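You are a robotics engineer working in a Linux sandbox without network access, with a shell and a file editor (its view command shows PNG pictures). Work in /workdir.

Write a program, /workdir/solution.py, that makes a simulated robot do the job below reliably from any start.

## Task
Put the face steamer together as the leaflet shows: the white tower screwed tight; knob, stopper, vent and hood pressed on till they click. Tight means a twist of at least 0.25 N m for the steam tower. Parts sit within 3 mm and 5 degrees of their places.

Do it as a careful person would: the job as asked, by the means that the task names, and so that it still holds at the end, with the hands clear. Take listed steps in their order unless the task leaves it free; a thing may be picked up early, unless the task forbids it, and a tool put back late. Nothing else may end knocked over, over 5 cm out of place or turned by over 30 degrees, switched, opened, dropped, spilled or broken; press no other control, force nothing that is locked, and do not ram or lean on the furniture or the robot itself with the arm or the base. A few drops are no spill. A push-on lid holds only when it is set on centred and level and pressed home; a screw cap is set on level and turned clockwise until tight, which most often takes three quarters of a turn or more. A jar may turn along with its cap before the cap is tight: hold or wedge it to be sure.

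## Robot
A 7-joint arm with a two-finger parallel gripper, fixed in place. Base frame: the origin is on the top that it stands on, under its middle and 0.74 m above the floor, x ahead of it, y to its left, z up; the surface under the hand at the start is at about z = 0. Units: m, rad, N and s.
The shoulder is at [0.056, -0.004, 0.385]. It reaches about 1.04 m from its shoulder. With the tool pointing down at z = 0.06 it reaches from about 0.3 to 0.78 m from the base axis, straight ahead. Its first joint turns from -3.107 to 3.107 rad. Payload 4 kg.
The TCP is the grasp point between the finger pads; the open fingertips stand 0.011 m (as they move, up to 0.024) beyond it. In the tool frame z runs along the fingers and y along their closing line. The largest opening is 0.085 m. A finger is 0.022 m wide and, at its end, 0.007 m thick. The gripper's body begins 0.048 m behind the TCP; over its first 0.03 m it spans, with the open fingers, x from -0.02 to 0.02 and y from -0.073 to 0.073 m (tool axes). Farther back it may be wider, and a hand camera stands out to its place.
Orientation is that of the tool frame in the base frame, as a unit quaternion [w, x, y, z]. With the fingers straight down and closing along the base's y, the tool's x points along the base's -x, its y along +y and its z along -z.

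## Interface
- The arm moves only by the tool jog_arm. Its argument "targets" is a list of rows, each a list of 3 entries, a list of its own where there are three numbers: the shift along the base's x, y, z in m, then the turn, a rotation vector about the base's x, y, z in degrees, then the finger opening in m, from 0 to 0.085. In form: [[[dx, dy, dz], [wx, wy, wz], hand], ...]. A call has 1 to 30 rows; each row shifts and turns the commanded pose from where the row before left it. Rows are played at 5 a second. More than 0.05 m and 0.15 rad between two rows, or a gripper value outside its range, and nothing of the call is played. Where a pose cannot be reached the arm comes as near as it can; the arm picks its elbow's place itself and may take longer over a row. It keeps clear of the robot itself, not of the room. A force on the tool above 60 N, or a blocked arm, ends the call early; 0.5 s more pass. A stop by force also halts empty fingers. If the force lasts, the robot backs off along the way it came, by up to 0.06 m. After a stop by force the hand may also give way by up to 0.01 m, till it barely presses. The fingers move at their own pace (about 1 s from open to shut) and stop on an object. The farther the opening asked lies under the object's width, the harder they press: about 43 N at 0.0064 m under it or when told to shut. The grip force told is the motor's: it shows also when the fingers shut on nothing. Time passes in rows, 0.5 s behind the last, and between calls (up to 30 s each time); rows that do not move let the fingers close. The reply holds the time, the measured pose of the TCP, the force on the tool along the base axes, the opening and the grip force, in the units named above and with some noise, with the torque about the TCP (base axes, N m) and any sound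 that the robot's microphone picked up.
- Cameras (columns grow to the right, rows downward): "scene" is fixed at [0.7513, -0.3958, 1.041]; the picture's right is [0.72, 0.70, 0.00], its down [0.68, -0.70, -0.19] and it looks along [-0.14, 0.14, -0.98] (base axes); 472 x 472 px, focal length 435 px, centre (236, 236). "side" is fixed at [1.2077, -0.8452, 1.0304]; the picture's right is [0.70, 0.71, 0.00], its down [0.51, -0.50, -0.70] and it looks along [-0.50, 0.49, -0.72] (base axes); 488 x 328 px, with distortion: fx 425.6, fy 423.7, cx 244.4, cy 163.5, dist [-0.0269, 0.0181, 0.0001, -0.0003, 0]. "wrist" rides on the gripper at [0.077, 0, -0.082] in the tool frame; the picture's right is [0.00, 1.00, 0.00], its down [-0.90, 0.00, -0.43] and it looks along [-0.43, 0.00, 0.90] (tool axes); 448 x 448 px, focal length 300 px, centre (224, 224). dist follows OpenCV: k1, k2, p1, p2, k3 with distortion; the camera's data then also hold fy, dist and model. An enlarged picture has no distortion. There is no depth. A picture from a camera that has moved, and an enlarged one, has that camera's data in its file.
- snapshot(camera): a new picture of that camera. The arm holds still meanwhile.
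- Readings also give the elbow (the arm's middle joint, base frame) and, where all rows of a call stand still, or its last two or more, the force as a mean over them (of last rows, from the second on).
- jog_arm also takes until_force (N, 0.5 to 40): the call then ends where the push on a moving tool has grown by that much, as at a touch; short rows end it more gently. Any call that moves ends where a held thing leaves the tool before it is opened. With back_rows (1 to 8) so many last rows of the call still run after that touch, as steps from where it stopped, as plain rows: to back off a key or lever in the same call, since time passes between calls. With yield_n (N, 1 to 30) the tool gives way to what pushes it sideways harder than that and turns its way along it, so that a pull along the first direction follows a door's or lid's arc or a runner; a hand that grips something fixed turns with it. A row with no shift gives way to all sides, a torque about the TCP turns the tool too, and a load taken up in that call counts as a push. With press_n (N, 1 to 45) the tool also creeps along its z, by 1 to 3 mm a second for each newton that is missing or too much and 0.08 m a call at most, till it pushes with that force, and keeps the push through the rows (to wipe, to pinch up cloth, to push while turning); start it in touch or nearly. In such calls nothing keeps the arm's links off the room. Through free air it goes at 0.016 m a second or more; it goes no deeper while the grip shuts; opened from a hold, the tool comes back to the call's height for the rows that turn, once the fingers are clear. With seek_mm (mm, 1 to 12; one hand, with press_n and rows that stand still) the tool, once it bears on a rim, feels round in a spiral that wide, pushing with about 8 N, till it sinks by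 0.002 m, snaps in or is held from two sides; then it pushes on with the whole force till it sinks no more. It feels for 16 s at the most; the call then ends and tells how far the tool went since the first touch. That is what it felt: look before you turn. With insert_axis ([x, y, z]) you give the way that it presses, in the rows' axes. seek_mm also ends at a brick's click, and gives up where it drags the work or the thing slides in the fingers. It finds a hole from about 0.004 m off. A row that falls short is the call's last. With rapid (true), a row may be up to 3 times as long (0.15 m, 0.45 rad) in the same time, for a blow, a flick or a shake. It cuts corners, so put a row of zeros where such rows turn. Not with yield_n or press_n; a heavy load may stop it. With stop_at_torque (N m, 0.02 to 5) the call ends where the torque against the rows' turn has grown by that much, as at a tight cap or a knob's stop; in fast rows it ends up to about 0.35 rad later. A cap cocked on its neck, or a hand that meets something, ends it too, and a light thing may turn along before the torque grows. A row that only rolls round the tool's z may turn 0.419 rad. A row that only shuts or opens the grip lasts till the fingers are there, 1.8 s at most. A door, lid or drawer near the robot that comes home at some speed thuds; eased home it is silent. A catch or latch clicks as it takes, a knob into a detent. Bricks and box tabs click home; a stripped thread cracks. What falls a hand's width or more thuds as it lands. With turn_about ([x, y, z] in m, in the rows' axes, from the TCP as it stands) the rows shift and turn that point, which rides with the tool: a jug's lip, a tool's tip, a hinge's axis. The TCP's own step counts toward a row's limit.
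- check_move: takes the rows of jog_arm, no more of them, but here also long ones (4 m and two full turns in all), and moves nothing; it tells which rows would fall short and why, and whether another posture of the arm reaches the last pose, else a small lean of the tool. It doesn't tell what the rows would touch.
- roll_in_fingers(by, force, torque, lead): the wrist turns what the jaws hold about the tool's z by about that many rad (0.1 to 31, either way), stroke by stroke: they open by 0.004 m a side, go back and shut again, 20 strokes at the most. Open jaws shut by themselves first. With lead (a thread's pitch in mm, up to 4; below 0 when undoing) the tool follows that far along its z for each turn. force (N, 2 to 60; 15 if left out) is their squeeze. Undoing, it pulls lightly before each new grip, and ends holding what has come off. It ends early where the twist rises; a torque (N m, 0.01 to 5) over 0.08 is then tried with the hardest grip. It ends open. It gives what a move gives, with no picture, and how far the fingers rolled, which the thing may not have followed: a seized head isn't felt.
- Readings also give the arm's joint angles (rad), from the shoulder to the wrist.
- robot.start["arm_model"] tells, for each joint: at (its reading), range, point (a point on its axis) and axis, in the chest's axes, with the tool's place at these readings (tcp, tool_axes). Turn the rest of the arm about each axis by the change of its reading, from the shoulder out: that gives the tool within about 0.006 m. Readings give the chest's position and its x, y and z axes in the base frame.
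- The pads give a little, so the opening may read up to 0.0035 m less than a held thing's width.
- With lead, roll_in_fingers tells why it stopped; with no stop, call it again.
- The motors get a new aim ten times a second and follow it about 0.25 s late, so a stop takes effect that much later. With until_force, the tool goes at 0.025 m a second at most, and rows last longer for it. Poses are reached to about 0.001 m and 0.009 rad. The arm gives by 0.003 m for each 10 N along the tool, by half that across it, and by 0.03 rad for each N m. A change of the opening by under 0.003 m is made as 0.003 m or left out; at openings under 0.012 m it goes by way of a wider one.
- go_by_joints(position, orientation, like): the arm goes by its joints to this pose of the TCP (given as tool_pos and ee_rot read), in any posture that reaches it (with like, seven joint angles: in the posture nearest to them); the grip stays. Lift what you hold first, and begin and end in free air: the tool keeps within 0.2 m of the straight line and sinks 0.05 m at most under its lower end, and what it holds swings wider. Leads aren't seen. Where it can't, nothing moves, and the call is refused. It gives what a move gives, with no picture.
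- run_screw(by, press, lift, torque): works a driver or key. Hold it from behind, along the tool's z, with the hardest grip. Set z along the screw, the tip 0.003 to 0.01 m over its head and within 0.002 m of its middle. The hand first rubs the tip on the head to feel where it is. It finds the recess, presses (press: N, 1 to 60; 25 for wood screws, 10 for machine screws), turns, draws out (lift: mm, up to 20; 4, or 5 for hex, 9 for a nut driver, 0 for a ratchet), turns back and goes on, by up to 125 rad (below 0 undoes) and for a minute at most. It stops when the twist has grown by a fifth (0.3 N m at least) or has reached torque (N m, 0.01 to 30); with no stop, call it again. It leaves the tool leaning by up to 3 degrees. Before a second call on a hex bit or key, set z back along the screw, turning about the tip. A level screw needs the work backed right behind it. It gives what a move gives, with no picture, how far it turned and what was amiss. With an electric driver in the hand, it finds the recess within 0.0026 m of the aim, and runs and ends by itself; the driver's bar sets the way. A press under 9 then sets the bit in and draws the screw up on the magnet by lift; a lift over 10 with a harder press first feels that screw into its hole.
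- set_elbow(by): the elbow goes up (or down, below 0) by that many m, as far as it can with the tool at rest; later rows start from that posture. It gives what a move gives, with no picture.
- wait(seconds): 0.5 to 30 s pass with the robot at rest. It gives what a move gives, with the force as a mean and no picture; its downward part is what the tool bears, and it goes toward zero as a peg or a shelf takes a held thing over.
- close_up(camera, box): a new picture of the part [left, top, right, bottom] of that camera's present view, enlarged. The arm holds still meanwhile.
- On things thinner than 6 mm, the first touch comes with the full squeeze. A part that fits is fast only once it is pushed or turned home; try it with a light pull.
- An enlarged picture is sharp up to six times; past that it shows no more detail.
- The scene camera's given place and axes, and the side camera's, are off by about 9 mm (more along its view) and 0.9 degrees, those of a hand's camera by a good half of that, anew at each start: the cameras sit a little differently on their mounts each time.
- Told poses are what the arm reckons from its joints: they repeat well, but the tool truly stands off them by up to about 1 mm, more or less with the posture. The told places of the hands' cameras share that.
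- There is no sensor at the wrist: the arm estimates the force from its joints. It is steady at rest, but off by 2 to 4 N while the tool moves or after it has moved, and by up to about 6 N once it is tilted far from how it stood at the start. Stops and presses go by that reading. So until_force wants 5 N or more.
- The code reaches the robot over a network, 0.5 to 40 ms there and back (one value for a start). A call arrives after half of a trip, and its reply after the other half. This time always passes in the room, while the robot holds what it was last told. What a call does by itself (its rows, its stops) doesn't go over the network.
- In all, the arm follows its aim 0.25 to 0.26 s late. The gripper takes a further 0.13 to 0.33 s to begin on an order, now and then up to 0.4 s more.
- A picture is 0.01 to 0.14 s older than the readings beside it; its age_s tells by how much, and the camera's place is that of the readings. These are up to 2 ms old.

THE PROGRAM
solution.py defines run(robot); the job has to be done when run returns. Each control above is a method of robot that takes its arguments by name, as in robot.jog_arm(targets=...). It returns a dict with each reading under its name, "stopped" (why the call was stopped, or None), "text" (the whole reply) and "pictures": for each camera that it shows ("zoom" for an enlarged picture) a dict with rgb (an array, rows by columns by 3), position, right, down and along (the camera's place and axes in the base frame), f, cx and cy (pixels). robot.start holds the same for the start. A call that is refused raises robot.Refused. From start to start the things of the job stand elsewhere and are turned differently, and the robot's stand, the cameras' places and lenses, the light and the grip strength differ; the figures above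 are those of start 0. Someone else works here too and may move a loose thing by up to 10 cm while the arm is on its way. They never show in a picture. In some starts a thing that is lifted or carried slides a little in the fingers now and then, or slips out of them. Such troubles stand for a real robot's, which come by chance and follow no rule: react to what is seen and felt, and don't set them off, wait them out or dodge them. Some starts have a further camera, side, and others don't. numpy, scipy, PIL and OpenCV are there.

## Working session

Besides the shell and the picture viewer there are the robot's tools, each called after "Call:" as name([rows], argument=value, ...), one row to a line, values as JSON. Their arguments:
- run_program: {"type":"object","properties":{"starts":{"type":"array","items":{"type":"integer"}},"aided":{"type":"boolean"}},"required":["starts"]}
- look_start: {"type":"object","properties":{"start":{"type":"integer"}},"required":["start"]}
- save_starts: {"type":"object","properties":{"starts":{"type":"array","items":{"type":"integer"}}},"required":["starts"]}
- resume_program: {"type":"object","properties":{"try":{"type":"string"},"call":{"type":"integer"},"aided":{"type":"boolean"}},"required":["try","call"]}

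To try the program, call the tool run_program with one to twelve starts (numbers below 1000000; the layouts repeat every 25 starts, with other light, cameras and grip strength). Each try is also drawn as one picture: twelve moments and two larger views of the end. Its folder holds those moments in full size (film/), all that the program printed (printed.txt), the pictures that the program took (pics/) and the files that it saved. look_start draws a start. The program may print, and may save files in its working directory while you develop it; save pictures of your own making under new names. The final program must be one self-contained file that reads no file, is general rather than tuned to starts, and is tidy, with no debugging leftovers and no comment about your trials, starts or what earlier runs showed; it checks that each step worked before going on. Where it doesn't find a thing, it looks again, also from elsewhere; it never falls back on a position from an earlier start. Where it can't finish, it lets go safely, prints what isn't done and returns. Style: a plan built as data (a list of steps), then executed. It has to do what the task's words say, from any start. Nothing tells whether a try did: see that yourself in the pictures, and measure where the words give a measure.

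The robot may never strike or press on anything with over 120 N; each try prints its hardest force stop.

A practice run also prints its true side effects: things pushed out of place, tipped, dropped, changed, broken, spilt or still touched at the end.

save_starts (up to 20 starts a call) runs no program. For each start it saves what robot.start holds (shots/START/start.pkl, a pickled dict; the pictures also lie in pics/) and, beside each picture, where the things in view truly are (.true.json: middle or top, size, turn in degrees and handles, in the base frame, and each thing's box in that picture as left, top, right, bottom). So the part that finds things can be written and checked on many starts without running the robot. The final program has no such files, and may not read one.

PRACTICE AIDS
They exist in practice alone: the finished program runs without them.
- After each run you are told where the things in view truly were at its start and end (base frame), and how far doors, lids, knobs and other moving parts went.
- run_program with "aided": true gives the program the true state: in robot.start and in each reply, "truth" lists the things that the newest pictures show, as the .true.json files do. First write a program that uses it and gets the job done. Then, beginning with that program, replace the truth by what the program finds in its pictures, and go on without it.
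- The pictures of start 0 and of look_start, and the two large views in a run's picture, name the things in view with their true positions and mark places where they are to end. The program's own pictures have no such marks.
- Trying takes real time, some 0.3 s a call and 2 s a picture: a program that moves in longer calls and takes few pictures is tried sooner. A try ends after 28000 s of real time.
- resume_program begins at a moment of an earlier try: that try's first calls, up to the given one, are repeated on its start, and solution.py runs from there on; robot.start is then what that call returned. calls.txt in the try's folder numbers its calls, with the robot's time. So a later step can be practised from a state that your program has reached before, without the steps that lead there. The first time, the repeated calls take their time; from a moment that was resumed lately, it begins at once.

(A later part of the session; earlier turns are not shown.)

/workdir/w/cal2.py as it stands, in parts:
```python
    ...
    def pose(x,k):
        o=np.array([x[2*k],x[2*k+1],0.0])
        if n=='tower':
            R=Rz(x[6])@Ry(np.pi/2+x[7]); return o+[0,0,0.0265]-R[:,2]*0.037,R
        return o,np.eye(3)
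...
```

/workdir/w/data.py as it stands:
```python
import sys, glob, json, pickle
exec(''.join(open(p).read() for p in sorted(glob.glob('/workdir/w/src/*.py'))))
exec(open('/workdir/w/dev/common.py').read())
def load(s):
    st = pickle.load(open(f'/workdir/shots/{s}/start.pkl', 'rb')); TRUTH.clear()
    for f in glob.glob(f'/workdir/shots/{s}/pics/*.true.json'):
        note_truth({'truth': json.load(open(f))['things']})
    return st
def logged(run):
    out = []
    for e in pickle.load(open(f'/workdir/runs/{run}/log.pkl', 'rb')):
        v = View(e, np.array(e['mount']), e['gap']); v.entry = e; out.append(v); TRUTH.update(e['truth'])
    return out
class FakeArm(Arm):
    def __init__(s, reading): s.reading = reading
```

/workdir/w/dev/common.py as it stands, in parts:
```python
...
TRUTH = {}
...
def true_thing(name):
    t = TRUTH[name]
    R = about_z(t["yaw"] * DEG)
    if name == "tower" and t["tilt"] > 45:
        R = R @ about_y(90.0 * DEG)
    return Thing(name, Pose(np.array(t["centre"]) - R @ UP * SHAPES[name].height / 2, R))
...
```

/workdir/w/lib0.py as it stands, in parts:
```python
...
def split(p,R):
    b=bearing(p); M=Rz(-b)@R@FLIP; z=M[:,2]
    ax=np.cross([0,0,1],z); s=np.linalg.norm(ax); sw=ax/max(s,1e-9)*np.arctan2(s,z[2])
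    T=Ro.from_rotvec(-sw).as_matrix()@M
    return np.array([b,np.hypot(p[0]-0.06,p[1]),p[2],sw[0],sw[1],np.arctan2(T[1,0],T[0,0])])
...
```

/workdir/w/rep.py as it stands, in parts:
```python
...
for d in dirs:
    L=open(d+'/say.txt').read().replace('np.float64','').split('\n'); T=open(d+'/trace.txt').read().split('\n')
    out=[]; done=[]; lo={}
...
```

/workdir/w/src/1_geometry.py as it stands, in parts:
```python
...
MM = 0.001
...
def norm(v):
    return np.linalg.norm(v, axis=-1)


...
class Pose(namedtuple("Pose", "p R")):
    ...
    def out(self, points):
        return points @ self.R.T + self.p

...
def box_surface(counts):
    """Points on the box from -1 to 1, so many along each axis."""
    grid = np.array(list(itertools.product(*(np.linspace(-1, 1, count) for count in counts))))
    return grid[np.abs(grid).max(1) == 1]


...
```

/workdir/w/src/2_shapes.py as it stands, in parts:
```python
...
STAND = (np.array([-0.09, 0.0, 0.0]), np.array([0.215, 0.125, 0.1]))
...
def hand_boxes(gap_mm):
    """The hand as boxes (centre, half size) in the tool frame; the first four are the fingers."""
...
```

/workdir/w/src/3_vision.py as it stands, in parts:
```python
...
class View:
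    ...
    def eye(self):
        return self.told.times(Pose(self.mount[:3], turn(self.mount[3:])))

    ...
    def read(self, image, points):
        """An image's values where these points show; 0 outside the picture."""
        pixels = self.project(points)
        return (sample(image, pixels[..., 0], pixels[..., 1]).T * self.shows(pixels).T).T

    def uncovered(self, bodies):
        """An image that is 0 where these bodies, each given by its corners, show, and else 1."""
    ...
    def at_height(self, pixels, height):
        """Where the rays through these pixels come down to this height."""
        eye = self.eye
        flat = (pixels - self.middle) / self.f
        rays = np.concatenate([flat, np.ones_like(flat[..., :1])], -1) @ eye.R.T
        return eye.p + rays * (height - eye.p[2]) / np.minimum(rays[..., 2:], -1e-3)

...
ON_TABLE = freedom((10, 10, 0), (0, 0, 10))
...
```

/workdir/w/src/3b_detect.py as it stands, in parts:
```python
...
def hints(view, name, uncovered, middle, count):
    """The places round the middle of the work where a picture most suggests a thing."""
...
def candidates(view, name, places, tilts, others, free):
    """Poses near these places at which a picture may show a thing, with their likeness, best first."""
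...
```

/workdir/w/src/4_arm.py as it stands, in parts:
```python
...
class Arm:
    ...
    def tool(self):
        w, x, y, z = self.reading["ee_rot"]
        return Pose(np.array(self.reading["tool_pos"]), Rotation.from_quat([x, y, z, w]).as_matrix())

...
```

View /workdir/w/a.png

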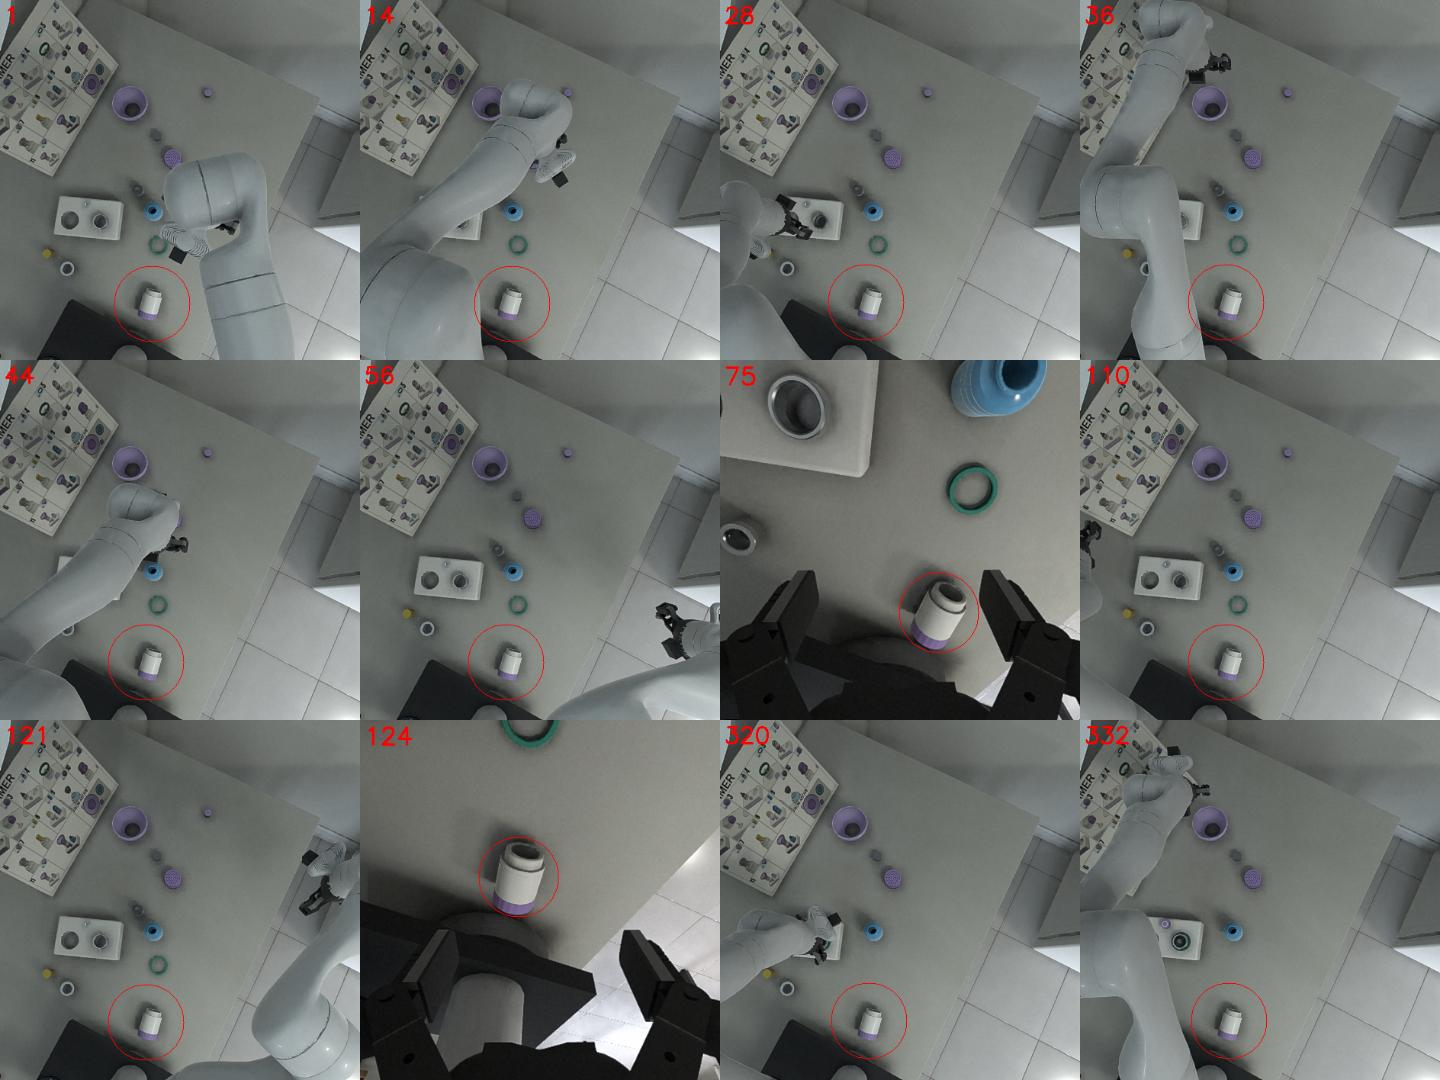

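```bash
cd /workdir; cat > w/t.py <<'EOF'
exec(open('/workdir/w/data.py').read())
V=logged('031_start5')
T=[v.entry['truth'] for v in V if v.entry['n']==436][0]; TRUTH.update(T); t=true_thing('tower'); print(t.centre)
middle=V[0].at_height(V[0].middle,0); print(middle)
for v in V:
  for hz in (1,0.2):
    if v.entry['n'] in (124,75,110,352,428):
        cube=box_surface((2,2,2))
        bodies=[STAND[0]+(STAND[1]+.003)*cube*[1,1,hz]]
        if v.gap: bodies+=[v.tool.out(c+(h+.003)*cube) for c,h in hand_boxes(round(v.gap/MM))][:9]
        un=v.uncovered(bodies)
        H=hints(v,'tower',un,middle,6); print(v.entry['n'],hz,norm(H-t.centre).round(2), v.read(un,t.pose.p[None]))
        if v.gap:
            print([(round(sc,2),round(norm(th.centre-t.centre),3)) for sc,th in candidates(v,'tower',H[:3],(90,),[],ON_TABLE)])
EOF
python3 w/t.py | sed 's/np.float64//g'
```

```text
[0.199 0.021 0.027]
[0.5624129  0.12031864 0.        ]
75 1 [0.27 0.24 0.07 0.15 0.21 0.21] [0.]
[((0.34), (0.283)), ((0.14), (0.01)), ((0.07), (0.017)), ((0.06), (0.017))]
75 0.2 [0.27 0.05 0.24 0.15 0.21 0.21] [0.]
[((0.58), (0.001)), ((0.58), (0.0)), ((0.58), (0.0)), ((0.27), (0.004))]
110 1 [0.63 0.43 0.7  0.66 0.03] [1.]
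110 0.2 [0.63 0.43 0.7  0.66 0.03] [1.]
124 1 [0.21 0.06 0.15 0.13 0.19 0.19] [0.]
[((0.22), (0.005)), ((0.21), (0.005)), ((0.12), (0.011)), ((0.09), (0.011))]
124 0.2 [0.21 0.02 0.2  0.15 0.13 0.21] [0.]
[((0.49), (0.0)), ((0.49), (0.0)), ((0.49), (0.001)), ((0.08), (0.247))]
352 1 [0.28 0.24 0.2 ] [0.]
[((0.04), (0.28)), ((0.04), (0.286)), ((0.04), (0.261)), ((0.03), (0.258))]
352 0.2 [0.28 0.24 0.2  0.07] [0.]
[((0.04), (0.28)), ((0.04), (0.286)), ((0.04), (0.261)), ((0.03), (0.258))]
428 1 [0.27 0.18 0.11 0.07 0.18] [0.]
[((0.08), (0.138)), ((0.04), (0.231)), ((0.02), (0.229)), ((0.01), (0.235))]
428 0.2 [0.27 0.18 0.02 0.11 0.18] [0.]
[((0.55), (0.001)), ((0.22), (0.058)), ((0.09), (0.073)), ((0.08), (0.138))]
```

```bash
cd /workdir; cat > w/t.py <<'EOF'
exec(open('/workdir/w/data.py').read())
V=logged('031_start5')
ims=[]
for v in V:
    if v.entry['n'] in (124,75,352):
        cube=box_surface((2,2,2))
        a=v.uncovered([STAND[0]+(STAND[1]+.003)*cube*[1,1,0.2]])
        b=v.uncovered([v.tool.out(c+(h+.003)*cube) for c,h in hand_boxes(round(v.gap/MM))][:9])
        im=(v.rgb*1.3).clip(0,255); im[...,0]+=60*(1-a); im[...,2]+=60*(1-b); ims.append(im.clip(0,255).astype(np.uint8)); print(v.eye.p)
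cv2.imwrite('w/a.png',np.hstack(ims)[...,::-1])
EOF
rm w/a.png; python3 w/t.py | sed 's/np.float64//g'
```

```text
[0.36712114 0.18347797 0.27145549]
[0.35149986 0.06990162 0.27784179]
[0.36737387 0.18509773 0.2723489 ]
```

View /workdir/w/a.png

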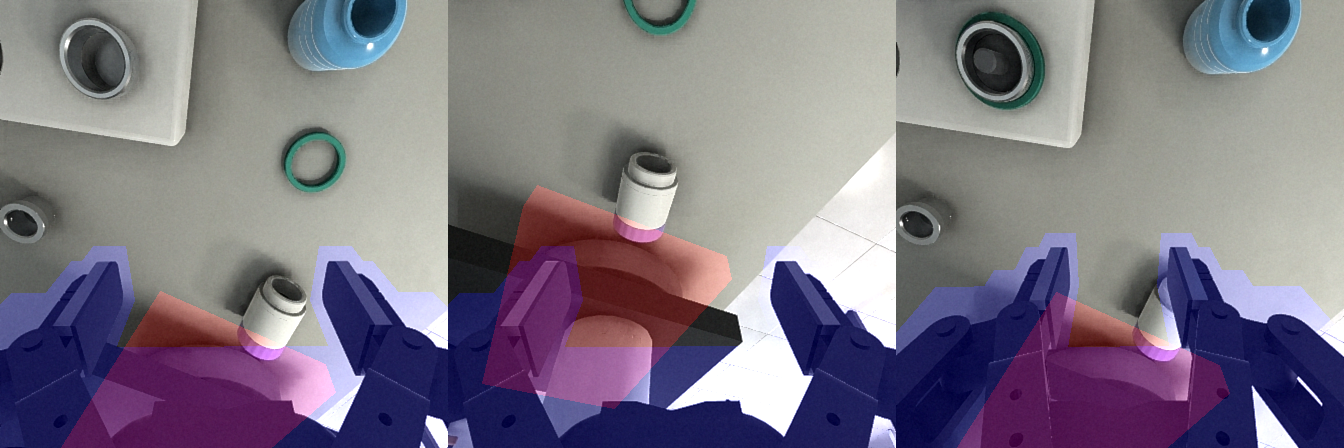

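```bash
cd /workdir; for s in 5 8 1; do echo == $s; grep -h "twist" runs/031_start$s/say.txt; n=$(grep "twist.*True" runs/031_start$s/say.txt | tr -d '[]' | cut -d' ' -f1); awk -v n=$n '$1>=n-12 && $1<=n+2' runs/031_start$s/trace.txt | sed "s/'insert_axis': \[0, 0, -1\]//; s/np.float64//g" | cut -c1-230; done; grep -il "twist\|tight" runs/031_start5/* | head
```

```text
== 5
[490] twist 24 False [-0.11, -0.08, -0.01] 113.8
[501] twist 24 False [-0.3, 0.11, -0.06] 114.5
[512] twist 24 False [-0.2, 0.13, 0.0] 113.7
[524] twist 24 False [0.33, 0.04, 0.08] 114.5
[536] twist 24 False [-0.49, 0.21, -0.15] 114.2
[551] twist 24 True [-0.31, -0.18, 0.42] 113.1
539 jog_arm 25 [-0.3  0.2  0.8] 0.0656  | t872.7 p[336.9 252.1 114.7] F[1.3, -0.8, -0.5] M[0.0, 0.22, -0.21] g0.0659 0.0 q[ 0.55  0.69 -0.27  2.09  0.45  0.42  0.79] []
540 close_up    {'camera': 'wrist'} | tNone p0 FNone MNone gNone None q0 
541 jog_arm 1 [ 0.1 -0.   0. ] 0.0656 {'until_force': 9} | t873.8 p[337.  252.2 114.8] F[1.3, -0.8, -0.3] M[0.03, 0.21, -0.18] g0.0659 0.0 q[ 0.55  0.69 -0.27  2.09  0.45  0.42  0.79] []
542 jog_arm 1 [0. 0. 0.] 0.0456  | t875.8 p[337.4 252.3 115.2] F[3.3, -0.2, 0.5] M[-0.06, -0.41, -0.25] g0.0529 41.6 q[ 0.55  0.69 -0.27  2.09  0.45  0.42  0.79] ['mean force: [2.28, -0.13, 0.53]']
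543 jog_arm 2 [0. 0. 0.] 0.0456  | t876.7 p[337.4 252.3 115.2] F[2.9, 0.3, 4.2] M[-0.28, -0.18, -0.21] g0.0529 41.5 q[ 0.55  0.69 -0.27  2.09  0.45  0.42  0.79] ['mean force: [3.24, 0.35, 2.15]']
544 jog_arm 2 [0. 0. 0.] 0.0456 {'press_n': 16.6, } | t877.7 p[337.4 252.3 115.2] F[0.6, -2.0, 16.9] M[0.11, -0.02, -0.26] g0.0529 41.9 q[ 0.55  0.69 -0.27  2.09  0.45  0.42  0.79] ['mean force: [1.27, -0.98, 13.79]']
545 jog_arm 2 [0. 0. 0.] 0.0456 {'press_n': 16.6, } | t878.6 p[337.4 252.3 115.2] F[0.3, -1.0, 17.5] M[-0.29, -0.07, -0.16] g0.0529 41.6 q[ 0.55  0.69 -0.27  2.09  0.45  0.42  0.79] ['mean force: [0.75, -1.31, 16.95]']
546 jog_arm 2 [0. 0. 0.] 0.0456 {'press_n': 16.6, } | t879.5 p[337.4 252.3 115.2] F[0.7, -1.4, 13.5] M[-0.18, -0.33, -0.25] g0.0529 41.8 q[ 0.55  0.69 -0.27  2.09  0.45  0.42  0.79] ['mean force: [1.01, -1.24, 15.74]']
547 jog_arm 24 [0. 0. 0.] 0.0456 {'stop_at_torque': 0.35, 'press_n': 16.6, } | t882.1 p[338.3 252.4 114.3] F[-0.2, 2.0, 0.4] M[-0.74, -1.14, -0.23] g0.0529 41.5 q[ 0.68  0.67 -0.07  2.1   0.11  0.38  0.23] ['stopped in row 11: the
548 jog_arm 3 [ 0. -0.  0.] 0.0456 {'press_n': 16.6, } | t883.2 p[338.1 252.3 114. ] F[-1.0, -2.0, 15.6] M[-0.58, -0.7, -0.43] g0.0529 42.1 q[ 0.69  0.67 -0.06  2.1   0.1   0.37  0.22] ['mean force: [-1.61, -2.09, 16.45]']
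549 jog_arm 3 [ 0. -0.  0.] 0.0456 {'press_n': 16.6, } | t884.4 p[338.1 252.3 113.8] F[0.0, -2.2, 12.9] M[-0.63, -0.76, -0.32] g0.0529 41.6 q[ 0.69  0.67 -0.06  2.1   0.1   0.36  0.2 ] ['mean force: [-0.54, -2.56, 16.15]']
550 jog_arm 3 [ 0. -0.  0.] 0.0456 {'press_n': 16.6, } | t885.5 p[338.2 252.3 113.5] F[-1.5, -1.6, 15.6] M[-0.1, -0.08, 0.48] g0.0529 41.8 q[ 0.69  0.67 -0.05  2.11  0.09  0.36  0.19] ['mean force: [-0.64, -2.15, 16.11]']
551 jog_arm 3 [ 0. -0.  0.] 0.0456 {'press_n': 16.6, } | t886.6 p[338.2 252.6 113.1] F[-0.3, -2.2, 17.1] M[-0.31, -0.18, 0.42] g0.0529 41.4 q[ 0.7   0.67 -0.05  2.11  0.08  0.36  0.18] ['mean force: [-0.32, -2.38, 17.07]']
552 jog_arm 4 [0. 0. 0.] 0.0456 {'press_n': 2, } | t887.9 p[338.  252.5 112.8] F[2.4, -1.1, 2.4] M[0.52, 0.72, -0.19] g0.0529 40.6 q[ 0.7   0.67 -0.04  2.11  0.08  0.36  0.16] ['mean force: [0.92, -0.49, 3.7]']
553 jog_arm 1 [0. 0. 0.] 0.0656  | t889.0 p[337.9 252.  112.5] F[0.4, -0.6, 0.1] M[-0.08, -0.1, -0.08] g0.0656 0.1 q[ 0.7   0.67 -0.04  2.11  0.07  0.36  0.17] ['mean force: [0.62, -0.5, 0.38]']
== 8
[268] twist 24 False [-0.07, 0.38, 0.13] 114.7
[280] twist 24 False [-0.06, 0.21, 0.05] 113.5
[292] twist 24 False [-0.01, 0.31, 0.06] 114.0
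[305] twist 24 False [-0.14, 0.1, 0.15] 113.7
[317] twist 24 False [-0.13, 0.62, 0.13] 113.7
[334] twist 24 True [-0.1, 0.33, 0.47] 113.8
322 jog_arm 1 [ 0.4 -0.3  0. ] 0.0656 {'until_force': 9} | t434.9 p[567.4 134.  115.1] F[0.0, 0.4, -1.3] M[0.0, -0.04, -0.07] g0.0656 0.1 q[ 0.18  0.86 -0.14  1.57  0.17  0.72  1.08] []
323 jog_arm 1 [0. 0. 0.] 0.0456  | t437.0 p[568.2 133.7 115.5] F[1.4, -0.2, 0.1] M[0.06, -0.68, -0.01] g0.0528 55.6 q[ 0.18  0.86 -0.14  1.56  0.17  0.72  1.08] ['mean force: [1.08, 0.07, -0.53]']
324 jog_arm 2 [0. 0. 0.] 0.0456  | t437.9 p[568.2 133.7 115.5] F[2.2, 0.1, -0.9] M[0.03, -0.7, -0.09] g0.0528 55.6 q[ 0.18  0.86 -0.14  1.56  0.17  0.72  1.08] ['mean force: [2.38, -0.15, 0.8]']
325 jog_arm 2 [0. 0. 0.] 0.0456 {'press_n': 22.0, } | t438.8 p[568.3 133.7 115.5] F[-3.4, -2.1, 20.1] M[-0.15, 0.16, -0.08] g0.0528 55.3 q[ 0.18  0.86 -0.14  1.56  0.17  0.73  1.08] ['mean force: [-2.0, -1.53, 14.12]']
326 jog_arm 2 [0. 0. 0.] 0.0456 {'press_n': 22.0, } | t439.7 p[568.3 133.7 115.4] F[-5.2, -2.5, 23.4] M[-0.11, 0.06, -0.01] g0.0528 56.0 q[ 0.18  0.86 -0.14  1.56  0.17  0.73  1.08] ['mean force: [-4.53, -2.35, 21.82]']
327 jog_arm 2 [0. 0. 0.] 0.0456 {'press_n': 22.0, } | t440.7 p[568.3 133.7 115.4] F[-4.3, -2.5, 21.0] M[0.08, -0.09, -0.04] g0.0528 55.1 q[ 0.18  0.86 -0.14  1.56  0.17  0.73  1.08] ['mean force: [-3.8, -2.35, 21.52]']
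328 jog_arm 24 [0. 0. 0.] 0.0456 {'stop_at_torque': 0.35, 'press_n': 22.0, } | t443.9 p[567.4 134.4 114.6] F[0.9, 1.8, 2.2] M[0.07, -0.17, 0.1] g0.0528 55.8 q[ 0.3   0.85  0.07  1.57 -0.09  0.72  0.44] ['stopped in row 10: the tor
329 jog_arm 3 [-0.  0.  0.] 0.0456 {'press_n': 22.0, } | t445.0 p[567.4 134.5 114.5] F[-5.3, -1.8, 23.1] M[-0.24, 0.26, -0.13] g0.0528 55.2 q[ 0.3   0.85  0.08  1.57 -0.09  0.71  0.42] ['mean force: [-4.4, -1.68, 20.28]']
330 jog_arm 3 [-0.  0.  0.] 0.0456 {'press_n': 22.0, } | t446.1 p[567.4 134.5 114.4] F[-5.0, -1.7, 23.4] M[-0.18, 0.45, 0.23] g0.0528 55.8 q[ 0.3   0.85  0.08  1.58 -0.1   0.71  0.4 ] ['mean force: [-4.67, -1.68, 22.41]']
331 jog_arm 3 [-0.  0.  0.] 0.0456 {'press_n': 22.0, } | t447.2 p[567.4 134.5 114.4] F[-4.6, -1.6, 23.3] M[-0.16, 0.43, 0.15] g0.0528 55.0 q[ 0.31  0.85  0.09  1.58 -0.1   0.71  0.38] ['mean force: [-4.44, -1.5, 22.47]']
332 jog_arm 3 [-0.  0.  0.] 0.0456 {'press_n': 22.0, } | t448.3 p[567.4 134.5 114.4] F[-3.6, -1.4, 20.8] M[-0.33, 0.29, 0.35] g0.0528 55.1 q[ 0.31  0.85  0.09  1.58 -0.11  0.71  0.37] ['mean force: [-3.73, -1.65, 21.46]']
333 jog_arm 3 [-0.  0.  0.] 0.0456 {'press_n': 22.0, } | t449.4 p[567.5 134.6 114.2] F[-5.1, -2.7, 23.3] M[-0.19, 0.22, 0.47] g0.0528 55.0 q[ 0.32  0.85  0.1   1.58 -0.12  0.71  0.35] ['mean force: [-4.74, -2.57, 22.34]']
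334 jog_arm 3 [0. 0. 0.] 0.0456 {'press_n': 22.0, } | t450.6 p[567.7 134.6 113.8] F[-4.3, -3.1, 23.1] M[-0.1, 0.33, 0.47] g0.0528 54.4 q[ 0.32  0.85  0.11  1.58 -0.12  0.7   0.33] ['mean force: [-3.66, -2.86, 21.78]']
335 jog_arm 4 [0. 0. 0.] 0.0456 {'press_n': 2, } | t451.9 p[567.7 134.6 113.7] F[2.0, 0.5, 1.9] M[0.02, 0.22, 0.49] g0.0528 54.1 q[ 0.32  0.86  0.11  1.58 -0.13  0.71  0.32] ['mean force: [2.13, -1.02, 4.85]']
336 jog_arm 1 [0. 0. 0.] 0.0656  | t453.0 p[567.5 134.6 113.5] F[2.1, 0.2, -0.3] M[-0.02, 0.33, 0.11] g0.0656 0.0 q[ 0.32  0.86  0.11  1.58 -0.13  0.71  0.32] ['mean force: [2.59, -0.06, -0.12]']
== 1
[303] twist 24 False [0.14, 0.2, 0.08] 114.8
[314] twist 24 False [0.31, 0.08, 0.08] 112.7
[325] twist 24 False [0.17, 0.36, 0.0] 113.3
[337] twist 24 False [0.55, 0.47, 0.0] 113.4
[349] twist 24 False [0.27, 0.4, 0.0] 113.4
[364] twist 24 True [0.64, 0.1, 0.95] 114.1
352 jog_arm 25 [0.3 0.6 1.6] 0.0656  | t456.5 p[ 491.9 -169.6  115.2] F[1.0, -1.9, 0.1] M[0.21, 0.08, -0.05] g0.0665 0.1 q[-0.55  0.79 -0.26  1.79  0.34  0.6   0.86] []
353 close_up    {'camera': 'wrist'} | tNone p0 FNone MNone gNone None q0 
354 jog_arm 1 [ 0.   0.2 -0. ] 0.0656 {'until_force': 9} | t457.6 p[ 492.1 -169.5  115.3] F[1.0, -1.8, 0.0] M[0.21, 0.07, -0.04] g0.0665 0.0 q[-0.55  0.79 -0.26  1.79  0.34  0.6   0.86] []
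355 jog_arm 1 [0. 0. 0.] 0.0456  | t458.9 p[ 491.7 -168.8  115.7] F[0.0, -2.1, 0.9] M[0.53, -0.02, -0.05] g0.052 34.7 q[-0.55  0.79 -0.26  1.79  0.34  0.6   0.86] ['mean force: [0.51, -1.97, 0.43]']
356 jog_arm 2 [0. 0. 0.] 0.0456  | t459.8 p[ 491.7 -168.8  115.7] F[0.9, -2.1, 2.2] M[0.56, 0.57, 0.04] g0.052 34.4 q[-0.55  0.79 -0.26  1.79  0.34  0.6   0.86] ['mean force: [0.15, -1.71, 1.11]']
357 jog_arm 2 [0. 0. 0.] 0.0456 {'press_n': 13.76, } | t460.7 p[ 491.7 -168.8  115.7] F[-3.4, -0.8, 16.7] M[0.56, 0.61, 0.1] g0.052 34.8 q[-0.55  0.79 -0.26  1.79  0.34  0.6   0.86] ['mean force: [-2.41, -0.79, 11.27]']
358 jog_arm 2 [0. 0. 0.] 0.0456 {'press_n': 13.76, } | t461.6 p[ 491.7 -168.8  115.7] F[-2.4, -0.9, 15.2] M[0.57, 0.66, 0.09] g0.052 34.6 q[-0.55  0.79 -0.26  1.79  0.34  0.6   0.86] ['mean force: [-2.99, -0.61, 13.77]']
359 jog_arm 2 [0. 0. 0.] 0.0456 {'press_n': 13.76, } | t462.5 p[ 491.7 -168.8  115.7] F[-2.7, -0.3, 11.0] M[0.32, -0.14, 0.03] g0.052 34.9 q[-0.55  0.79 -0.26  1.79  0.34  0.6   0.86] ['mean force: [-2.77, -0.7, 13.18]']
360 jog_arm 24 [0. 0. 0.] 0.0456 {'stop_at_torque': 0.35, 'press_n': 13.76, } | t465.2 p[ 492.2 -169.9  114.7] F[-1.6, -2.6, 1.9] M[0.77, -0.07, -0.8] g0.052 34.8 q[-0.39  0.77 -0.02  1.8   0.02  0.57  0.2 ] ['stopped in row 12: t
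361 jog_arm 3 [-0. -0.  0.] 0.0456 {'press_n': 13.76, } | t466.3 p[ 492.2 -170.   114.5] F[-4.7, -0.8, 15.0] M[0.2, 0.28, -0.12] g0.052 35.0 q[-0.39  0.77 -0.02  1.8   0.02  0.57  0.19] ['mean force: [-4.54, -0.84, 13.29]']
362 jog_arm 3 [-0. -0.  0.] 0.0456 {'press_n': 13.76, } | t467.4 p[ 492.6 -170.   114.4] F[-4.7, -0.7, 14.6] M[0.01, 0.45, 0.2] g0.052 35.3 q[-0.38  0.77 -0.01  1.8   0.02  0.57  0.18] ['mean force: [-4.17, -0.96, 13.53]']
363 jog_arm 3 [-0. -0.  0.] 0.0456 {'press_n': 13.76, } | t468.5 p[ 492.7 -170.1  114.2] F[-2.9, -1.2, 13.9] M[0.3, 0.34, 0.92] g0.052 35.7 q[-0.38  0.77 -0.    1.8   0.01  0.57  0.17] ['mean force: [-3.42, -1.5, 13.5]']
364 jog_arm 3 [-0. -0.  0.] 0.0456 {'press_n': 13.76, } | t469.6 p[ 493.  -170.   114.1] F[-3.4, -1.8, 13.8] M[0.64, 0.1, 0.95] g0.0524 35.1 q[-0.38  0.77  0.    1.8   0.    0.57  0.16] ['mean force: [-3.15, -1.95, 13.31]']
365 jog_arm 4 [0. 0. 0.] 0.0456 {'press_n': 2, } | t470.9 p[ 493.  -170.4  113.8] F[2.0, -4.5, 1.4] M[0.66, -0.07, -0.09] g0.0524 36.3 q[-0.38  0.77  0.    1.8  -0.    0.56  0.14] ['mean force: [0.53, -3.05, 3.34]']
366 jog_arm 1 [0. 0. 0.] 0.0656  | t472.1 p[ 492.1 -169.7  113.6] F[0.3, -2.1, -0.5] M[0.31, 0.09, 0.09] g0.0655 0.1 q[-0.37  0.77  0.01  1.8  -0.01  0.56  0.13] ['mean force: [1.26, -2.85, -0.03]']
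runs/031_start5/log.pkl
runs/031_start5/say.txt
runs/031_start5/solution.pygrep: runs/031_start5/film: Is a directory
grep: runs/031_start5/pics: Is a directory
```

```bash
cd /workdir; cat > w/t.py <<'EOF'
import pickle
for s in (1,2,3,5,8,10):
    L=pickle.load(open(f'/workdir/runs/031_start{s}/log.pkl','rb'))
    last=None; out=[]
    for e in L:
        b=e['truth'].get('base')
        if b:
            k=(tuple(b['centre']),b['yaw'])
            if k!=last: out.append((e['n'],k)); last=k
    print(s,out)
print(L[-1]['truth']['tower'])
EOF
python3 w/t.py; ls runs/031_start8 | grep -v jpg; grep -n "tower" runs/031_start8/*.txt | grep -v say.txt | head -5 | cut -c1-300
```

```text
1 [(1, ((0.532, -0.181, 0.036), -5.0)), (369, ((0.533, -0.182, 0.036), -5.0))]
2 [(1, ((0.405, 0.196, 0.036), -144.0)), (306, ((0.406, 0.196, 0.036), -144.0)), (334, ((0.407, 0.197, 0.036), -144.0))]
3 [(1, ((0.187, -0.478, 0.036), -50.0))]
5 [(1, ((0.329, 0.294, 0.036), 112.0))]
8 [(1, ((0.532, 0.111, 0.036), -135.0)), (253, ((0.533, 0.111, 0.036), -135.0))]
10 [(1, ((0.329, -0.062, 0.036), 74.0)), (340, ((0.33, -0.064, 0.036), 72.0))]
{'name': 'steam tower', 'centre': [0.309, -0.101, 0.097], 'size': [0.054, 0.054, 0.074], 'yaw': 155.0, 'tilt': 0, 'foot_top_z': [0.06, 0.134]}
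calls.txt
end.pkl
film
film.png
log.pkl
pics
printed.txt
say.txt
solution.py
trace.txt
runs/031_start8/printed.txt:4:tower: in place
```

```bash
cd /workdir; for s in 10 2 3; do echo == $s; grep -h "twist" runs/031_start$s/say.txt; n=$(grep "twist.*True" runs/031_start$s/say.txt | tr -d '[]' | cut -d' ' -f1); awk -v n=$n '$1>=n-9 && $1<=n+2' runs/031_start$s/trace.txt | sed "s/'insert_axis': \[0, 0, -1\]//; s/np.float64//g; s/jog_arm.*{/{/; s/\['mean.*//" | cut -c1-180; done
```

```text
== 10
[266] twist 24 False [-0.14, 0.61, 0.09] 114.0
[279] twist 24 False [-0.3, 0.63, 0.2] 114.0
[292] twist 24 False [0.04, 0.58, 0.16] 114.7
[304] twist 24 False [-0.01, 0.83, 0.04] 113.8
[317] twist 24 False [0.44, 0.43, 0.09] 113.1
[335] twist 24 True [0.99, -0.06, 0.73] 110.7
326 {'press_n': 16.64, } | t446.5 p[ 310.6 -100.   115.2] F[0.3, -2.0, 17.3] M[0.25, 0.03, 0.06] g0.0522 42.0 q[-0.47  0.59 -0.11  2.44  0.48  0.13  0.68] 
327 {'press_n': 16.64, } | t447.4 p[ 310.6 -100.   115.2] F[0.8, -1.4, 14.2] M[0.01, -0.13, 0.08] g0.0522 41.7 q[-0.47  0.59 -0.11  2.44  0.48  0.13  0.69] 
328 {'press_n': 16.64, } | t448.3 p[ 310.6 -100.   115.2] F[1.1, -0.8, 18.8] M[-0.48, 0.5, 0.1] g0.0522 42.1 q[-0.47  0.59 -0.11  2.44  0.48  0.14  0.69] 
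329 {'stop_at_torque': 0.35, 'press_n': 16.64, } | t451.5 p[ 310.4 -100.6  114.4] F[1.1, -6.1, 4.5] M[0.91, 0.22, -0.2] g0.0522 42.2 q[-0.39  0.58 -0.01  2.44  0.05  0.12  0.22] ['
330 {'press_n': 16.64, } | t452.6 p[ 310.6 -100.5  113.8] F[0.6, -2.4, 13.5] M[-0.42, 0.64, 0.01] g0.0522 42.3 q[-0.39  0.59 -0.01  2.44  0.04  0.11  0.21] 
331 {'press_n': 16.64, } | t453.8 p[ 310.4 -100.6  113.1] F[0.7, -0.9, 12.1] M[-1.18, 0.85, 0.33] g0.0522 41.7 q[-0.39  0.59 -0.01  2.44  0.03  0.1   0.2 ] 
332 {'press_n': 16.64, } | t455.0 p[ 310.3 -100.5  112.5] F[0.7, 0.4, 16.5] M[0.65, 0.02, 0.7] g0.0522 42.3 q[-0.39  0.59 -0.    2.44  0.02  0.1   0.19] 
333 {'press_n': 16.64, } | t456.1 p[ 310.6 -100.8  111.8] F[0.5, -1.4, 14.4] M[-0.84, 0.91, 0.44] g0.0522 42.3 q[-0.39  0.59 -0.    2.44  0.01  0.1   0.18] 
334 {'press_n': 16.64, } | t457.2 p[ 310.6 -100.8  111.3] F[-0.7, -3.4, 16.4] M[1.03, -0.14, 0.91] g0.0522 42.4 q[-0.39  0.59  0.    2.44  0.    0.09  0.17] 
335 {'press_n': 16.64, } | t458.4 p[ 310.5 -100.6  110.7] F[-0.3, -4.0, 16.0] M[0.99, -0.06, 0.73] g0.0525 43.0 q[-0.38  0.6   0.    2.44 -0.01  0.1   0.16] 
336 {'press_n': 2, } | t459.7 p[ 310.5 -101.3  110.1] F[-0.2, -3.4, 0.8] M[-1.27, 0.89, 0.3] g0.0525 42.7 q[-0.39  0.6   0.    2.44 -0.02  0.1   0.14] 
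337 jog_arm 1 [0. 0. 0.] 0.0656  | t461.8 p[ 310.5 -101.1  109.8] F[1.4, 0.5, 1.4] M[-0.15, 0.48, 0.12] g0.0655 0.0 q[-0.38  0.6   0.01  2.44 -0.02  0.1   0.14] 
== 2
[269] twist 24 False [-0.19, 0.05, 0.26] 114.2
[280] twist 24 False [-0.16, 0.19, 0.26] 114.3
[291] twist 24 False [-0.03, 0.02, 0.15] 114.4
[302] twist 24 False [0.29, 0.0, 0.1] 115.0
[313] twist 24 False [0.33, -0.11, 0.12] 114.4
[329] twist 24 True [0.02, 0.4, 0.75] 113.7
320 jog_arm 1 [0. 0. 0.] 0.0456  | t423.9 p[444.  213.1 115.1] F[1.3, 0.2, 3.4] M[0.02, 0.84, 0.04] g0.0529 42.0 q[ 0.27  0.77 -0.34  1.87  0.44  0.57  0.77] 
321 jog_arm 2 [0. 0. 0.] 0.0456  | t424.9 p[444.  213.  115.1] F[0.4, -0.9, 5.7] M[-0.04, 0.74, 0.04] g0.0529 41.4 q[ 0.27  0.77 -0.34  1.87  0.44  0.57  0.77] 
322 {'press_n': 16.56, } | t425.8 p[444.  213.  115.1] F[-3.4, -2.9, 14.1] M[0.48, -0.22, 0.0] g0.0529 41.3 q[ 0.27  0.77 -0.34  1.87  0.44  0.57  0.77] 
323 {'press_n': 16.56, } | t426.7 p[444.  213.1 115.1] F[-4.7, -3.5, 17.5] M[0.47, -0.26, 0.05] g0.0529 41.6 q[ 0.27  0.77 -0.34  1.87  0.44  0.57  0.77] 
324 {'press_n': 16.56, } | t427.6 p[444.  213.1 115. ] F[-4.3, -3.4, 15.8] M[0.46, -0.23, 0.05] g0.0529 41.9 q[ 0.27  0.77 -0.34  1.87  0.44  0.57  0.77] 
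325 {'stop_at_torque': 0.35, 'press_n': 16.56, } | t430.7 p[444.1 214.2 114.3] F[0.3, 1.8, 0.9] M[0.3, 0.03, -0.18] g0.0524 40.9 q[ 0.44  0.74 -0.1   1.89  0.14  0.52  0.13] ['stop
326 {'press_n': 16.56, } | t431.8 p[444.2 214.2 114.1] F[-3.0, -1.0, 18.0] M[0.02, 0.2, 0.49] g0.0524 40.6 q[ 0.44  0.74 -0.1   1.89  0.13  0.5   0.11] 
327 {'press_n': 16.56, } | t432.9 p[444.3 214.3 113.9] F[-2.3, -1.4, 17.5] M[-0.03, 0.19, 0.53] g0.0524 41.0 q[ 0.44  0.74 -0.09  1.89  0.12  0.51  0.1 ] 
328 {'press_n': 16.56, } | t434.0 p[444.4 214.4 114. ] F[-3.0, -0.6, 16.8] M[-0.14, 0.27, 0.62] g0.0521 39.9 q[ 0.45  0.74 -0.08  1.89  0.11  0.5   0.08] 
329 {'press_n': 16.56, } | t435.1 p[444.5 214.3 113.7] F[-4.0, -0.2, 18.6] M[0.02, 0.4, 0.75] g0.0521 40.0 q[ 0.45  0.74 -0.08  1.89  0.1   0.5   0.07] 
330 {'press_n': 2, } | t436.5 p[444.8 214.2 113.7] F[0.2, 3.0, 3.6] M[-0.3, -0.12, 0.5] g0.0521 40.1 q[ 0.45  0.74 -0.08  1.89  0.1   0.5   0.07] 
331 jog_arm 1 [0. 0. 0.] 0.0656  | t438.4 p[445.1 214.4 113. ] F[0.6, 0.5, 1.6] M[0.01, 0.13, 0.15] g0.0664 0.1 q[ 0.45  0.74 -0.08  1.89  0.1   0.5   0.07] 
== 3
[447] twist 24 False [0.33, -0.01, 0.0] 114.0
[459] twist 24 False [0.33, 0.1, 0.1] 113.9
[471] twist 24 False [0.58, 0.18, -0.01] 114.2
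[483] twist 24 False [0.92, 0.07, -0.17] 113.6
[495] twist 24 False [0.38, -0.07, 0.03] 113.7
[510] twist 24 True [0.39, 0.18, 0.81] 114.0
501 jog_arm 1 [-0.8 -0.1 -0.2] 0.0656  | t674.5 p[ 166.5 -441.6  115.5] F[-0.4, -2.2, 0.9] M[0.5, -0.07, -0.07] g0.0657 0.1 q[-1.44  0.76 -0.15  1.83  0.2   0.56  0.96] []
502 jog_arm 1 [0. 0. 0.] 0.0456  | t676.5 p[ 166.8 -440.5  115.8] F[0.2, 0.6, 3.2] M[0.89, 0.02, 0.03] g0.0528 49.2 q[-1.44  0.76 -0.15  1.83  0.2   0.57  0.96] 
503 jog_arm 2 [0. 0. 0.] 0.0456  | t677.4 p[ 166.8 -440.6  115.8] F[0.1, 1.1, 3.4] M[0.78, 0.05, 0.04] g0.0528 49.6 q[-1.44  0.76 -0.15  1.83  0.2   0.57  0.96] 
504 {'press_n': 19.840000000000003, } | t678.3 p[ 166.8 -440.6  115.8] F[-1.4, 6.2, 20.3] M[0.86, -0.01, 0.04] g0.0528 49.5 q[-1.44  0.76 -0.15  1.83  0.2   0.57  0.96] 
505 {'press_n': 19.840000000000003, } | t679.2 p[ 166.8 -440.6  115.8] F[-1.1, 6.3, 19.4] M[0.55, -0.19, 0.03] g0.0528 48.9 q[-1.44  0.76 -0.15  1.83  0.2   0.57  0.96] 
506 {'press_n': 19.840000000000003, } | t680.1 p[ 166.8 -440.6  115.8] F[-1.3, 6.9, 18.0] M[0.23, -0.23, 0.05] g0.0528 49.0 q[-1.44  0.76 -0.15  1.83  0.2   0.57  0.96] 
507 {'stop_at_torque': 0.35, 'press_n': 19.840000000000003, } | t682.7 p[ 166.  -441.4  114.6] F[-3.2, -2.2, 0.5] M[0.42, -0.04, -0.76] g0.0528 49.6 q[-1.29  0.75  0.08  1.83 -0.1 
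508 {'press_n': 19.840000000000003, } | t683.8 p[ 166.  -441.4  114.4] F[-4.4, 3.2, 18.3] M[0.31, 0.37, 0.07] g0.0528 49.5 q[-1.28  0.75  0.08  1.84 -0.1   0.56  0.35] 
509 {'press_n': 19.840000000000003, } | t684.9 p[ 166.1 -441.5  114.2] F[-2.9, 2.9, 18.8] M[0.44, 0.17, 0.88] g0.0528 50.2 q[-1.28  0.76  0.08  1.83 -0.1   0.56  0.34] 
510 {'press_n': 19.840000000000003, } | t686.0 p[ 166.2 -441.8  114. ] F[-2.9, 3.9, 21.2] M[0.39, 0.18, 0.81] g0.0528 50.1 q[-1.27  0.76  0.09  1.83 -0.11  0.56  0.32] 
511 {'press_n': 2, } | t687.3 p[ 166.4 -442.   113.9] F[-2.0, -4.3, 0.4] M[0.37, -0.05, 0.42] g0.0528 50.3 q[-1.27  0.76  0.09  1.83 -0.12  0.56  0.31] 
512 jog_arm 1 [0. 0. 0.] 0.0656  | t688.4 p[ 166.7 -440.8  113.2] F[0.2, -0.6, 0.4] M[0.07, -0.02, -0.05] g0.066 0.0 q[-1.27  0.76  0.1   1.83 -0.12  0.56  0.3 ] 
```

```bash
cd /workdir; grep -h "confirm" runs/031_start*/say.txt runs/030_start*/say.txt | python3 -c "
import sys,re,collections
D=collections.defaultdict(lambda:([],[]))
for l in sys.stdin:
    m=re.search(r'confirm (\w+) (\w+) \[(\S+) +(\S+) *\] err\[([^\]]*)\]',l)
    if not m: continue
    e=max(abs(int(x)) for x in m.group(5).split()); D[m.group(1)][e>8].append((float(m.group(3)),float(m.group(4))))
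for k,(t,f) in D.items(): print(k,'true',sorted(t)[:5],'false',sorted(f)[-5:])
"; grep -n "confirm tower\|confirm cup" runs/031_start8/say.txt | cut -c1-100; grep -n "confirm hood" runs/031_start2/say.txt | cut -c1-100; grep -B2 -A2 "left the tool" runs/031_start5/trace.txt | cut -c1-330
```

```text
base true [(0.32, 0.96), (0.42, 0.83), (0.52, 1.0), (0.53, 0.96), (0.66, 1.0)] false [(0.43, 0.65), (0.44, 0.65), (0.54, 0.63), (0.54, 0.63), (0.55, 0.63)]
hood true [(0.46, 1.0), (0.51, 1.0), (0.63, 0.77), (0.63, 1.0), (0.64, 1.0)] false []
filter true [(0.66, 1.0), (0.71, 1.0), (0.73, 1.0), (0.74, 1.0), (0.76, 1.0)] false [(0.39, 0.75), (0.42, 1.0), (0.45, 0.97), (0.46, 0.39), (0.46, 0.68)]
tank true [(0.63, 0.4), (0.66, 1.0), (0.69, 1.0), (0.7, 1.0), (0.72, 1.0)] false []
vent true [(0.56, 0.81), (0.56, 0.82), (0.62, 0.93), (0.68, 1.0), (0.69, 1.0)] false []
knob true [(0.76, 1.0), (0.77, 1.0), (0.79, 0.81), (0.79, 1.0), (0.82, 1.0)] false []
cup true [(0.55, 0.61), (0.67, 0.95), (0.71, 1.0), (0.72, 0.68), (0.72, 1.0)] false [(0.36, 0.88), (0.38, 0.71), (0.43, 1.0), (0.48, 0.63), (0.49, 0.57)]
stopper true [(0.66, 1.0), (0.68, 0.93), (0.69, 1.0), (0.71, 1.0), (0.71, 1.0)] false [(0.35, 1.0), (0.39, 0.59), (0.46, 0.29), (0.59, 0.74), (0.76, 0.12)]
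tower true [(0.44, 0.52), (0.7, 1.0), (0.7, 1.0), (0.72, 1.0), (0.73, 0.93)] false [(0.37, 0.52), (0.37, 0.53), (0.38, 0.65), (0.4, 0.56), (0.78, 0.4)]
wick true [(0.75, 0.43), (0.79, 0.44), (0.83, 1.0), (0.84, 0.81), (0.86, 1.0)] false []
seal true [(0.74, 1.0), (0.74, 1.0), (0.75, 1.0), (0.75, 1.0), (0.76, 0.91)] false []
6:[37] confirm tower False [0.37 0.51] err[-496  113    0] tilt90/91
7:[38] confirm tower True [0.78 0.4 ] err[-499  101    0] tilt90/91
10:[41] confirm cup False [0.55 0.61] err[ 0 -1  0] tilt0/0
16:[49] confirm cup True [0.72 0.68] err[-1  0  0] tilt0/0
34:[77] confirm tower True [0.78 1.  ] err[-1  0  0] tilt90/91
5:[33] confirm hood False [0.46 1.  ] err[0 1 0] tilt0/0
11:[41] confirm hood True [0.64 1.  ] err[ 0 -1  0] tilt0/0
312 jog_arm 1 [-0.3 -1.2 -0.7] 0.0445  | t482.2 p[336.5 251.3 102.3] F[-0.4, 0.0, 0.1] M[-0.05, -0.11, -0.14] g0.0448 0.0 q[ 0.96  0.71  0.31  2.12 -0.55  0.4  -0.72] []
313 jog_arm 14 [  0.    0.  -26.4] 0.0445 {'until_force': 12} | t485.7 p[337.5 251.8  82.4] F[1.5, 0.8, -0.3] M[-0.23, -0.07, -0.07] g0.0416 8.1 q[ 0.92  0.76  0.26  2.12 -0.58  0.34 -0.69] ['stopped in row 14: the force on the tool changed by as much as was asked; the commanded pose now lies on the r']
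314 jog_arm 6 [0. 0. 0.] 0.0445 {'press_n': 17, 'insert_axis': [0, 0, -1]} | t486.6 p[336.7 251.2  80.9] F[-1.1, -0.4, 5.9] M[-0.64, 0.34, -0.13] g0.0483 6.4 q[ 0.9   0.76  0.24  2.13 -0.59  0.32 -0.68] ['mean force: [0.89, 0.35, 3.99]', 'stopped in row 3: the held thing left the tool; the commanded pose is now the measured one'
315 jog_arm 5 [0. 0. 0.] 0.0445 {'press_n': 2, 'insert_axis': [0, 0, -1]} | t488.1 p[336.5 250.4  81.9] F[-0.8, 0.0, 0.9] M[-0.23, 0.03, -0.16] g0.0448 0.5 q[ 0.91  0.76  0.26  2.12 -0.58  0.33 -0.68] ['mean force: [-0.85, 0.13, 2.15]']
316 jog_arm 3 [ 0.  0. 30.] 0.0445  | t489.3 p[336.8 251.7 112.1] F[-0.6, -0.4, -1.0] M[-0.05, -0.17, -0.2] g0.0443 0.1 q[ 0.96  0.68  0.32  2.12 -0.54  0.41 -0.72] []
--
722 close_up    {'camera': 'wrist'} | tNone p0 FNone MNone gNone None q0 
723 jog_arm 3 [ 0.  0. 30.] 0.0  | t1092.9 p[700.7 299.4 108.3] F[-0.2, 0.1, -0.6] M[-0.15, -0.18, -0.17] g0.0 11.4 q[ 0.45  1.3   0.05  0.53 -0.04  1.32 -0.16] []
724 jog_arm 12 [-274.6  -66.5  141.5] 0.0  | t1093.8 p[700.6 299.2 116.9] F[-0.9, -0.3, -0.6] M[-0.08, -0.25, -0.14] g0.0 34.7 q[ 0.45  1.28  0.05  0.54 -0.04  1.33 -0.16] ['stopped in row 1: the held thing left the tool; the commanded pose is now the measured one']
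725 jog_arm 4 [ 0.   0.  79.1] 0.0  | t1095.2 p[700.2 299.2 195.8] F[-0.1, 0.0, -1.2] M[-0.04, -0.06, 0.01] g0.0 34.5 q[ 0.45  1.22  0.05  0.43 -0.04  1.5  -0.16] []
726 jog_arm 6 [-13.8  49.2   2. ] 0.0  | t1097.1 p[686.5 349.1 198.5] F[0.3, -0.8, -1.0] M[0.14, -0.06, -0.07] g0.0 34.9 q[ 0.51  0.97  0.    1.    0.    0.91 -0.  ] []
```

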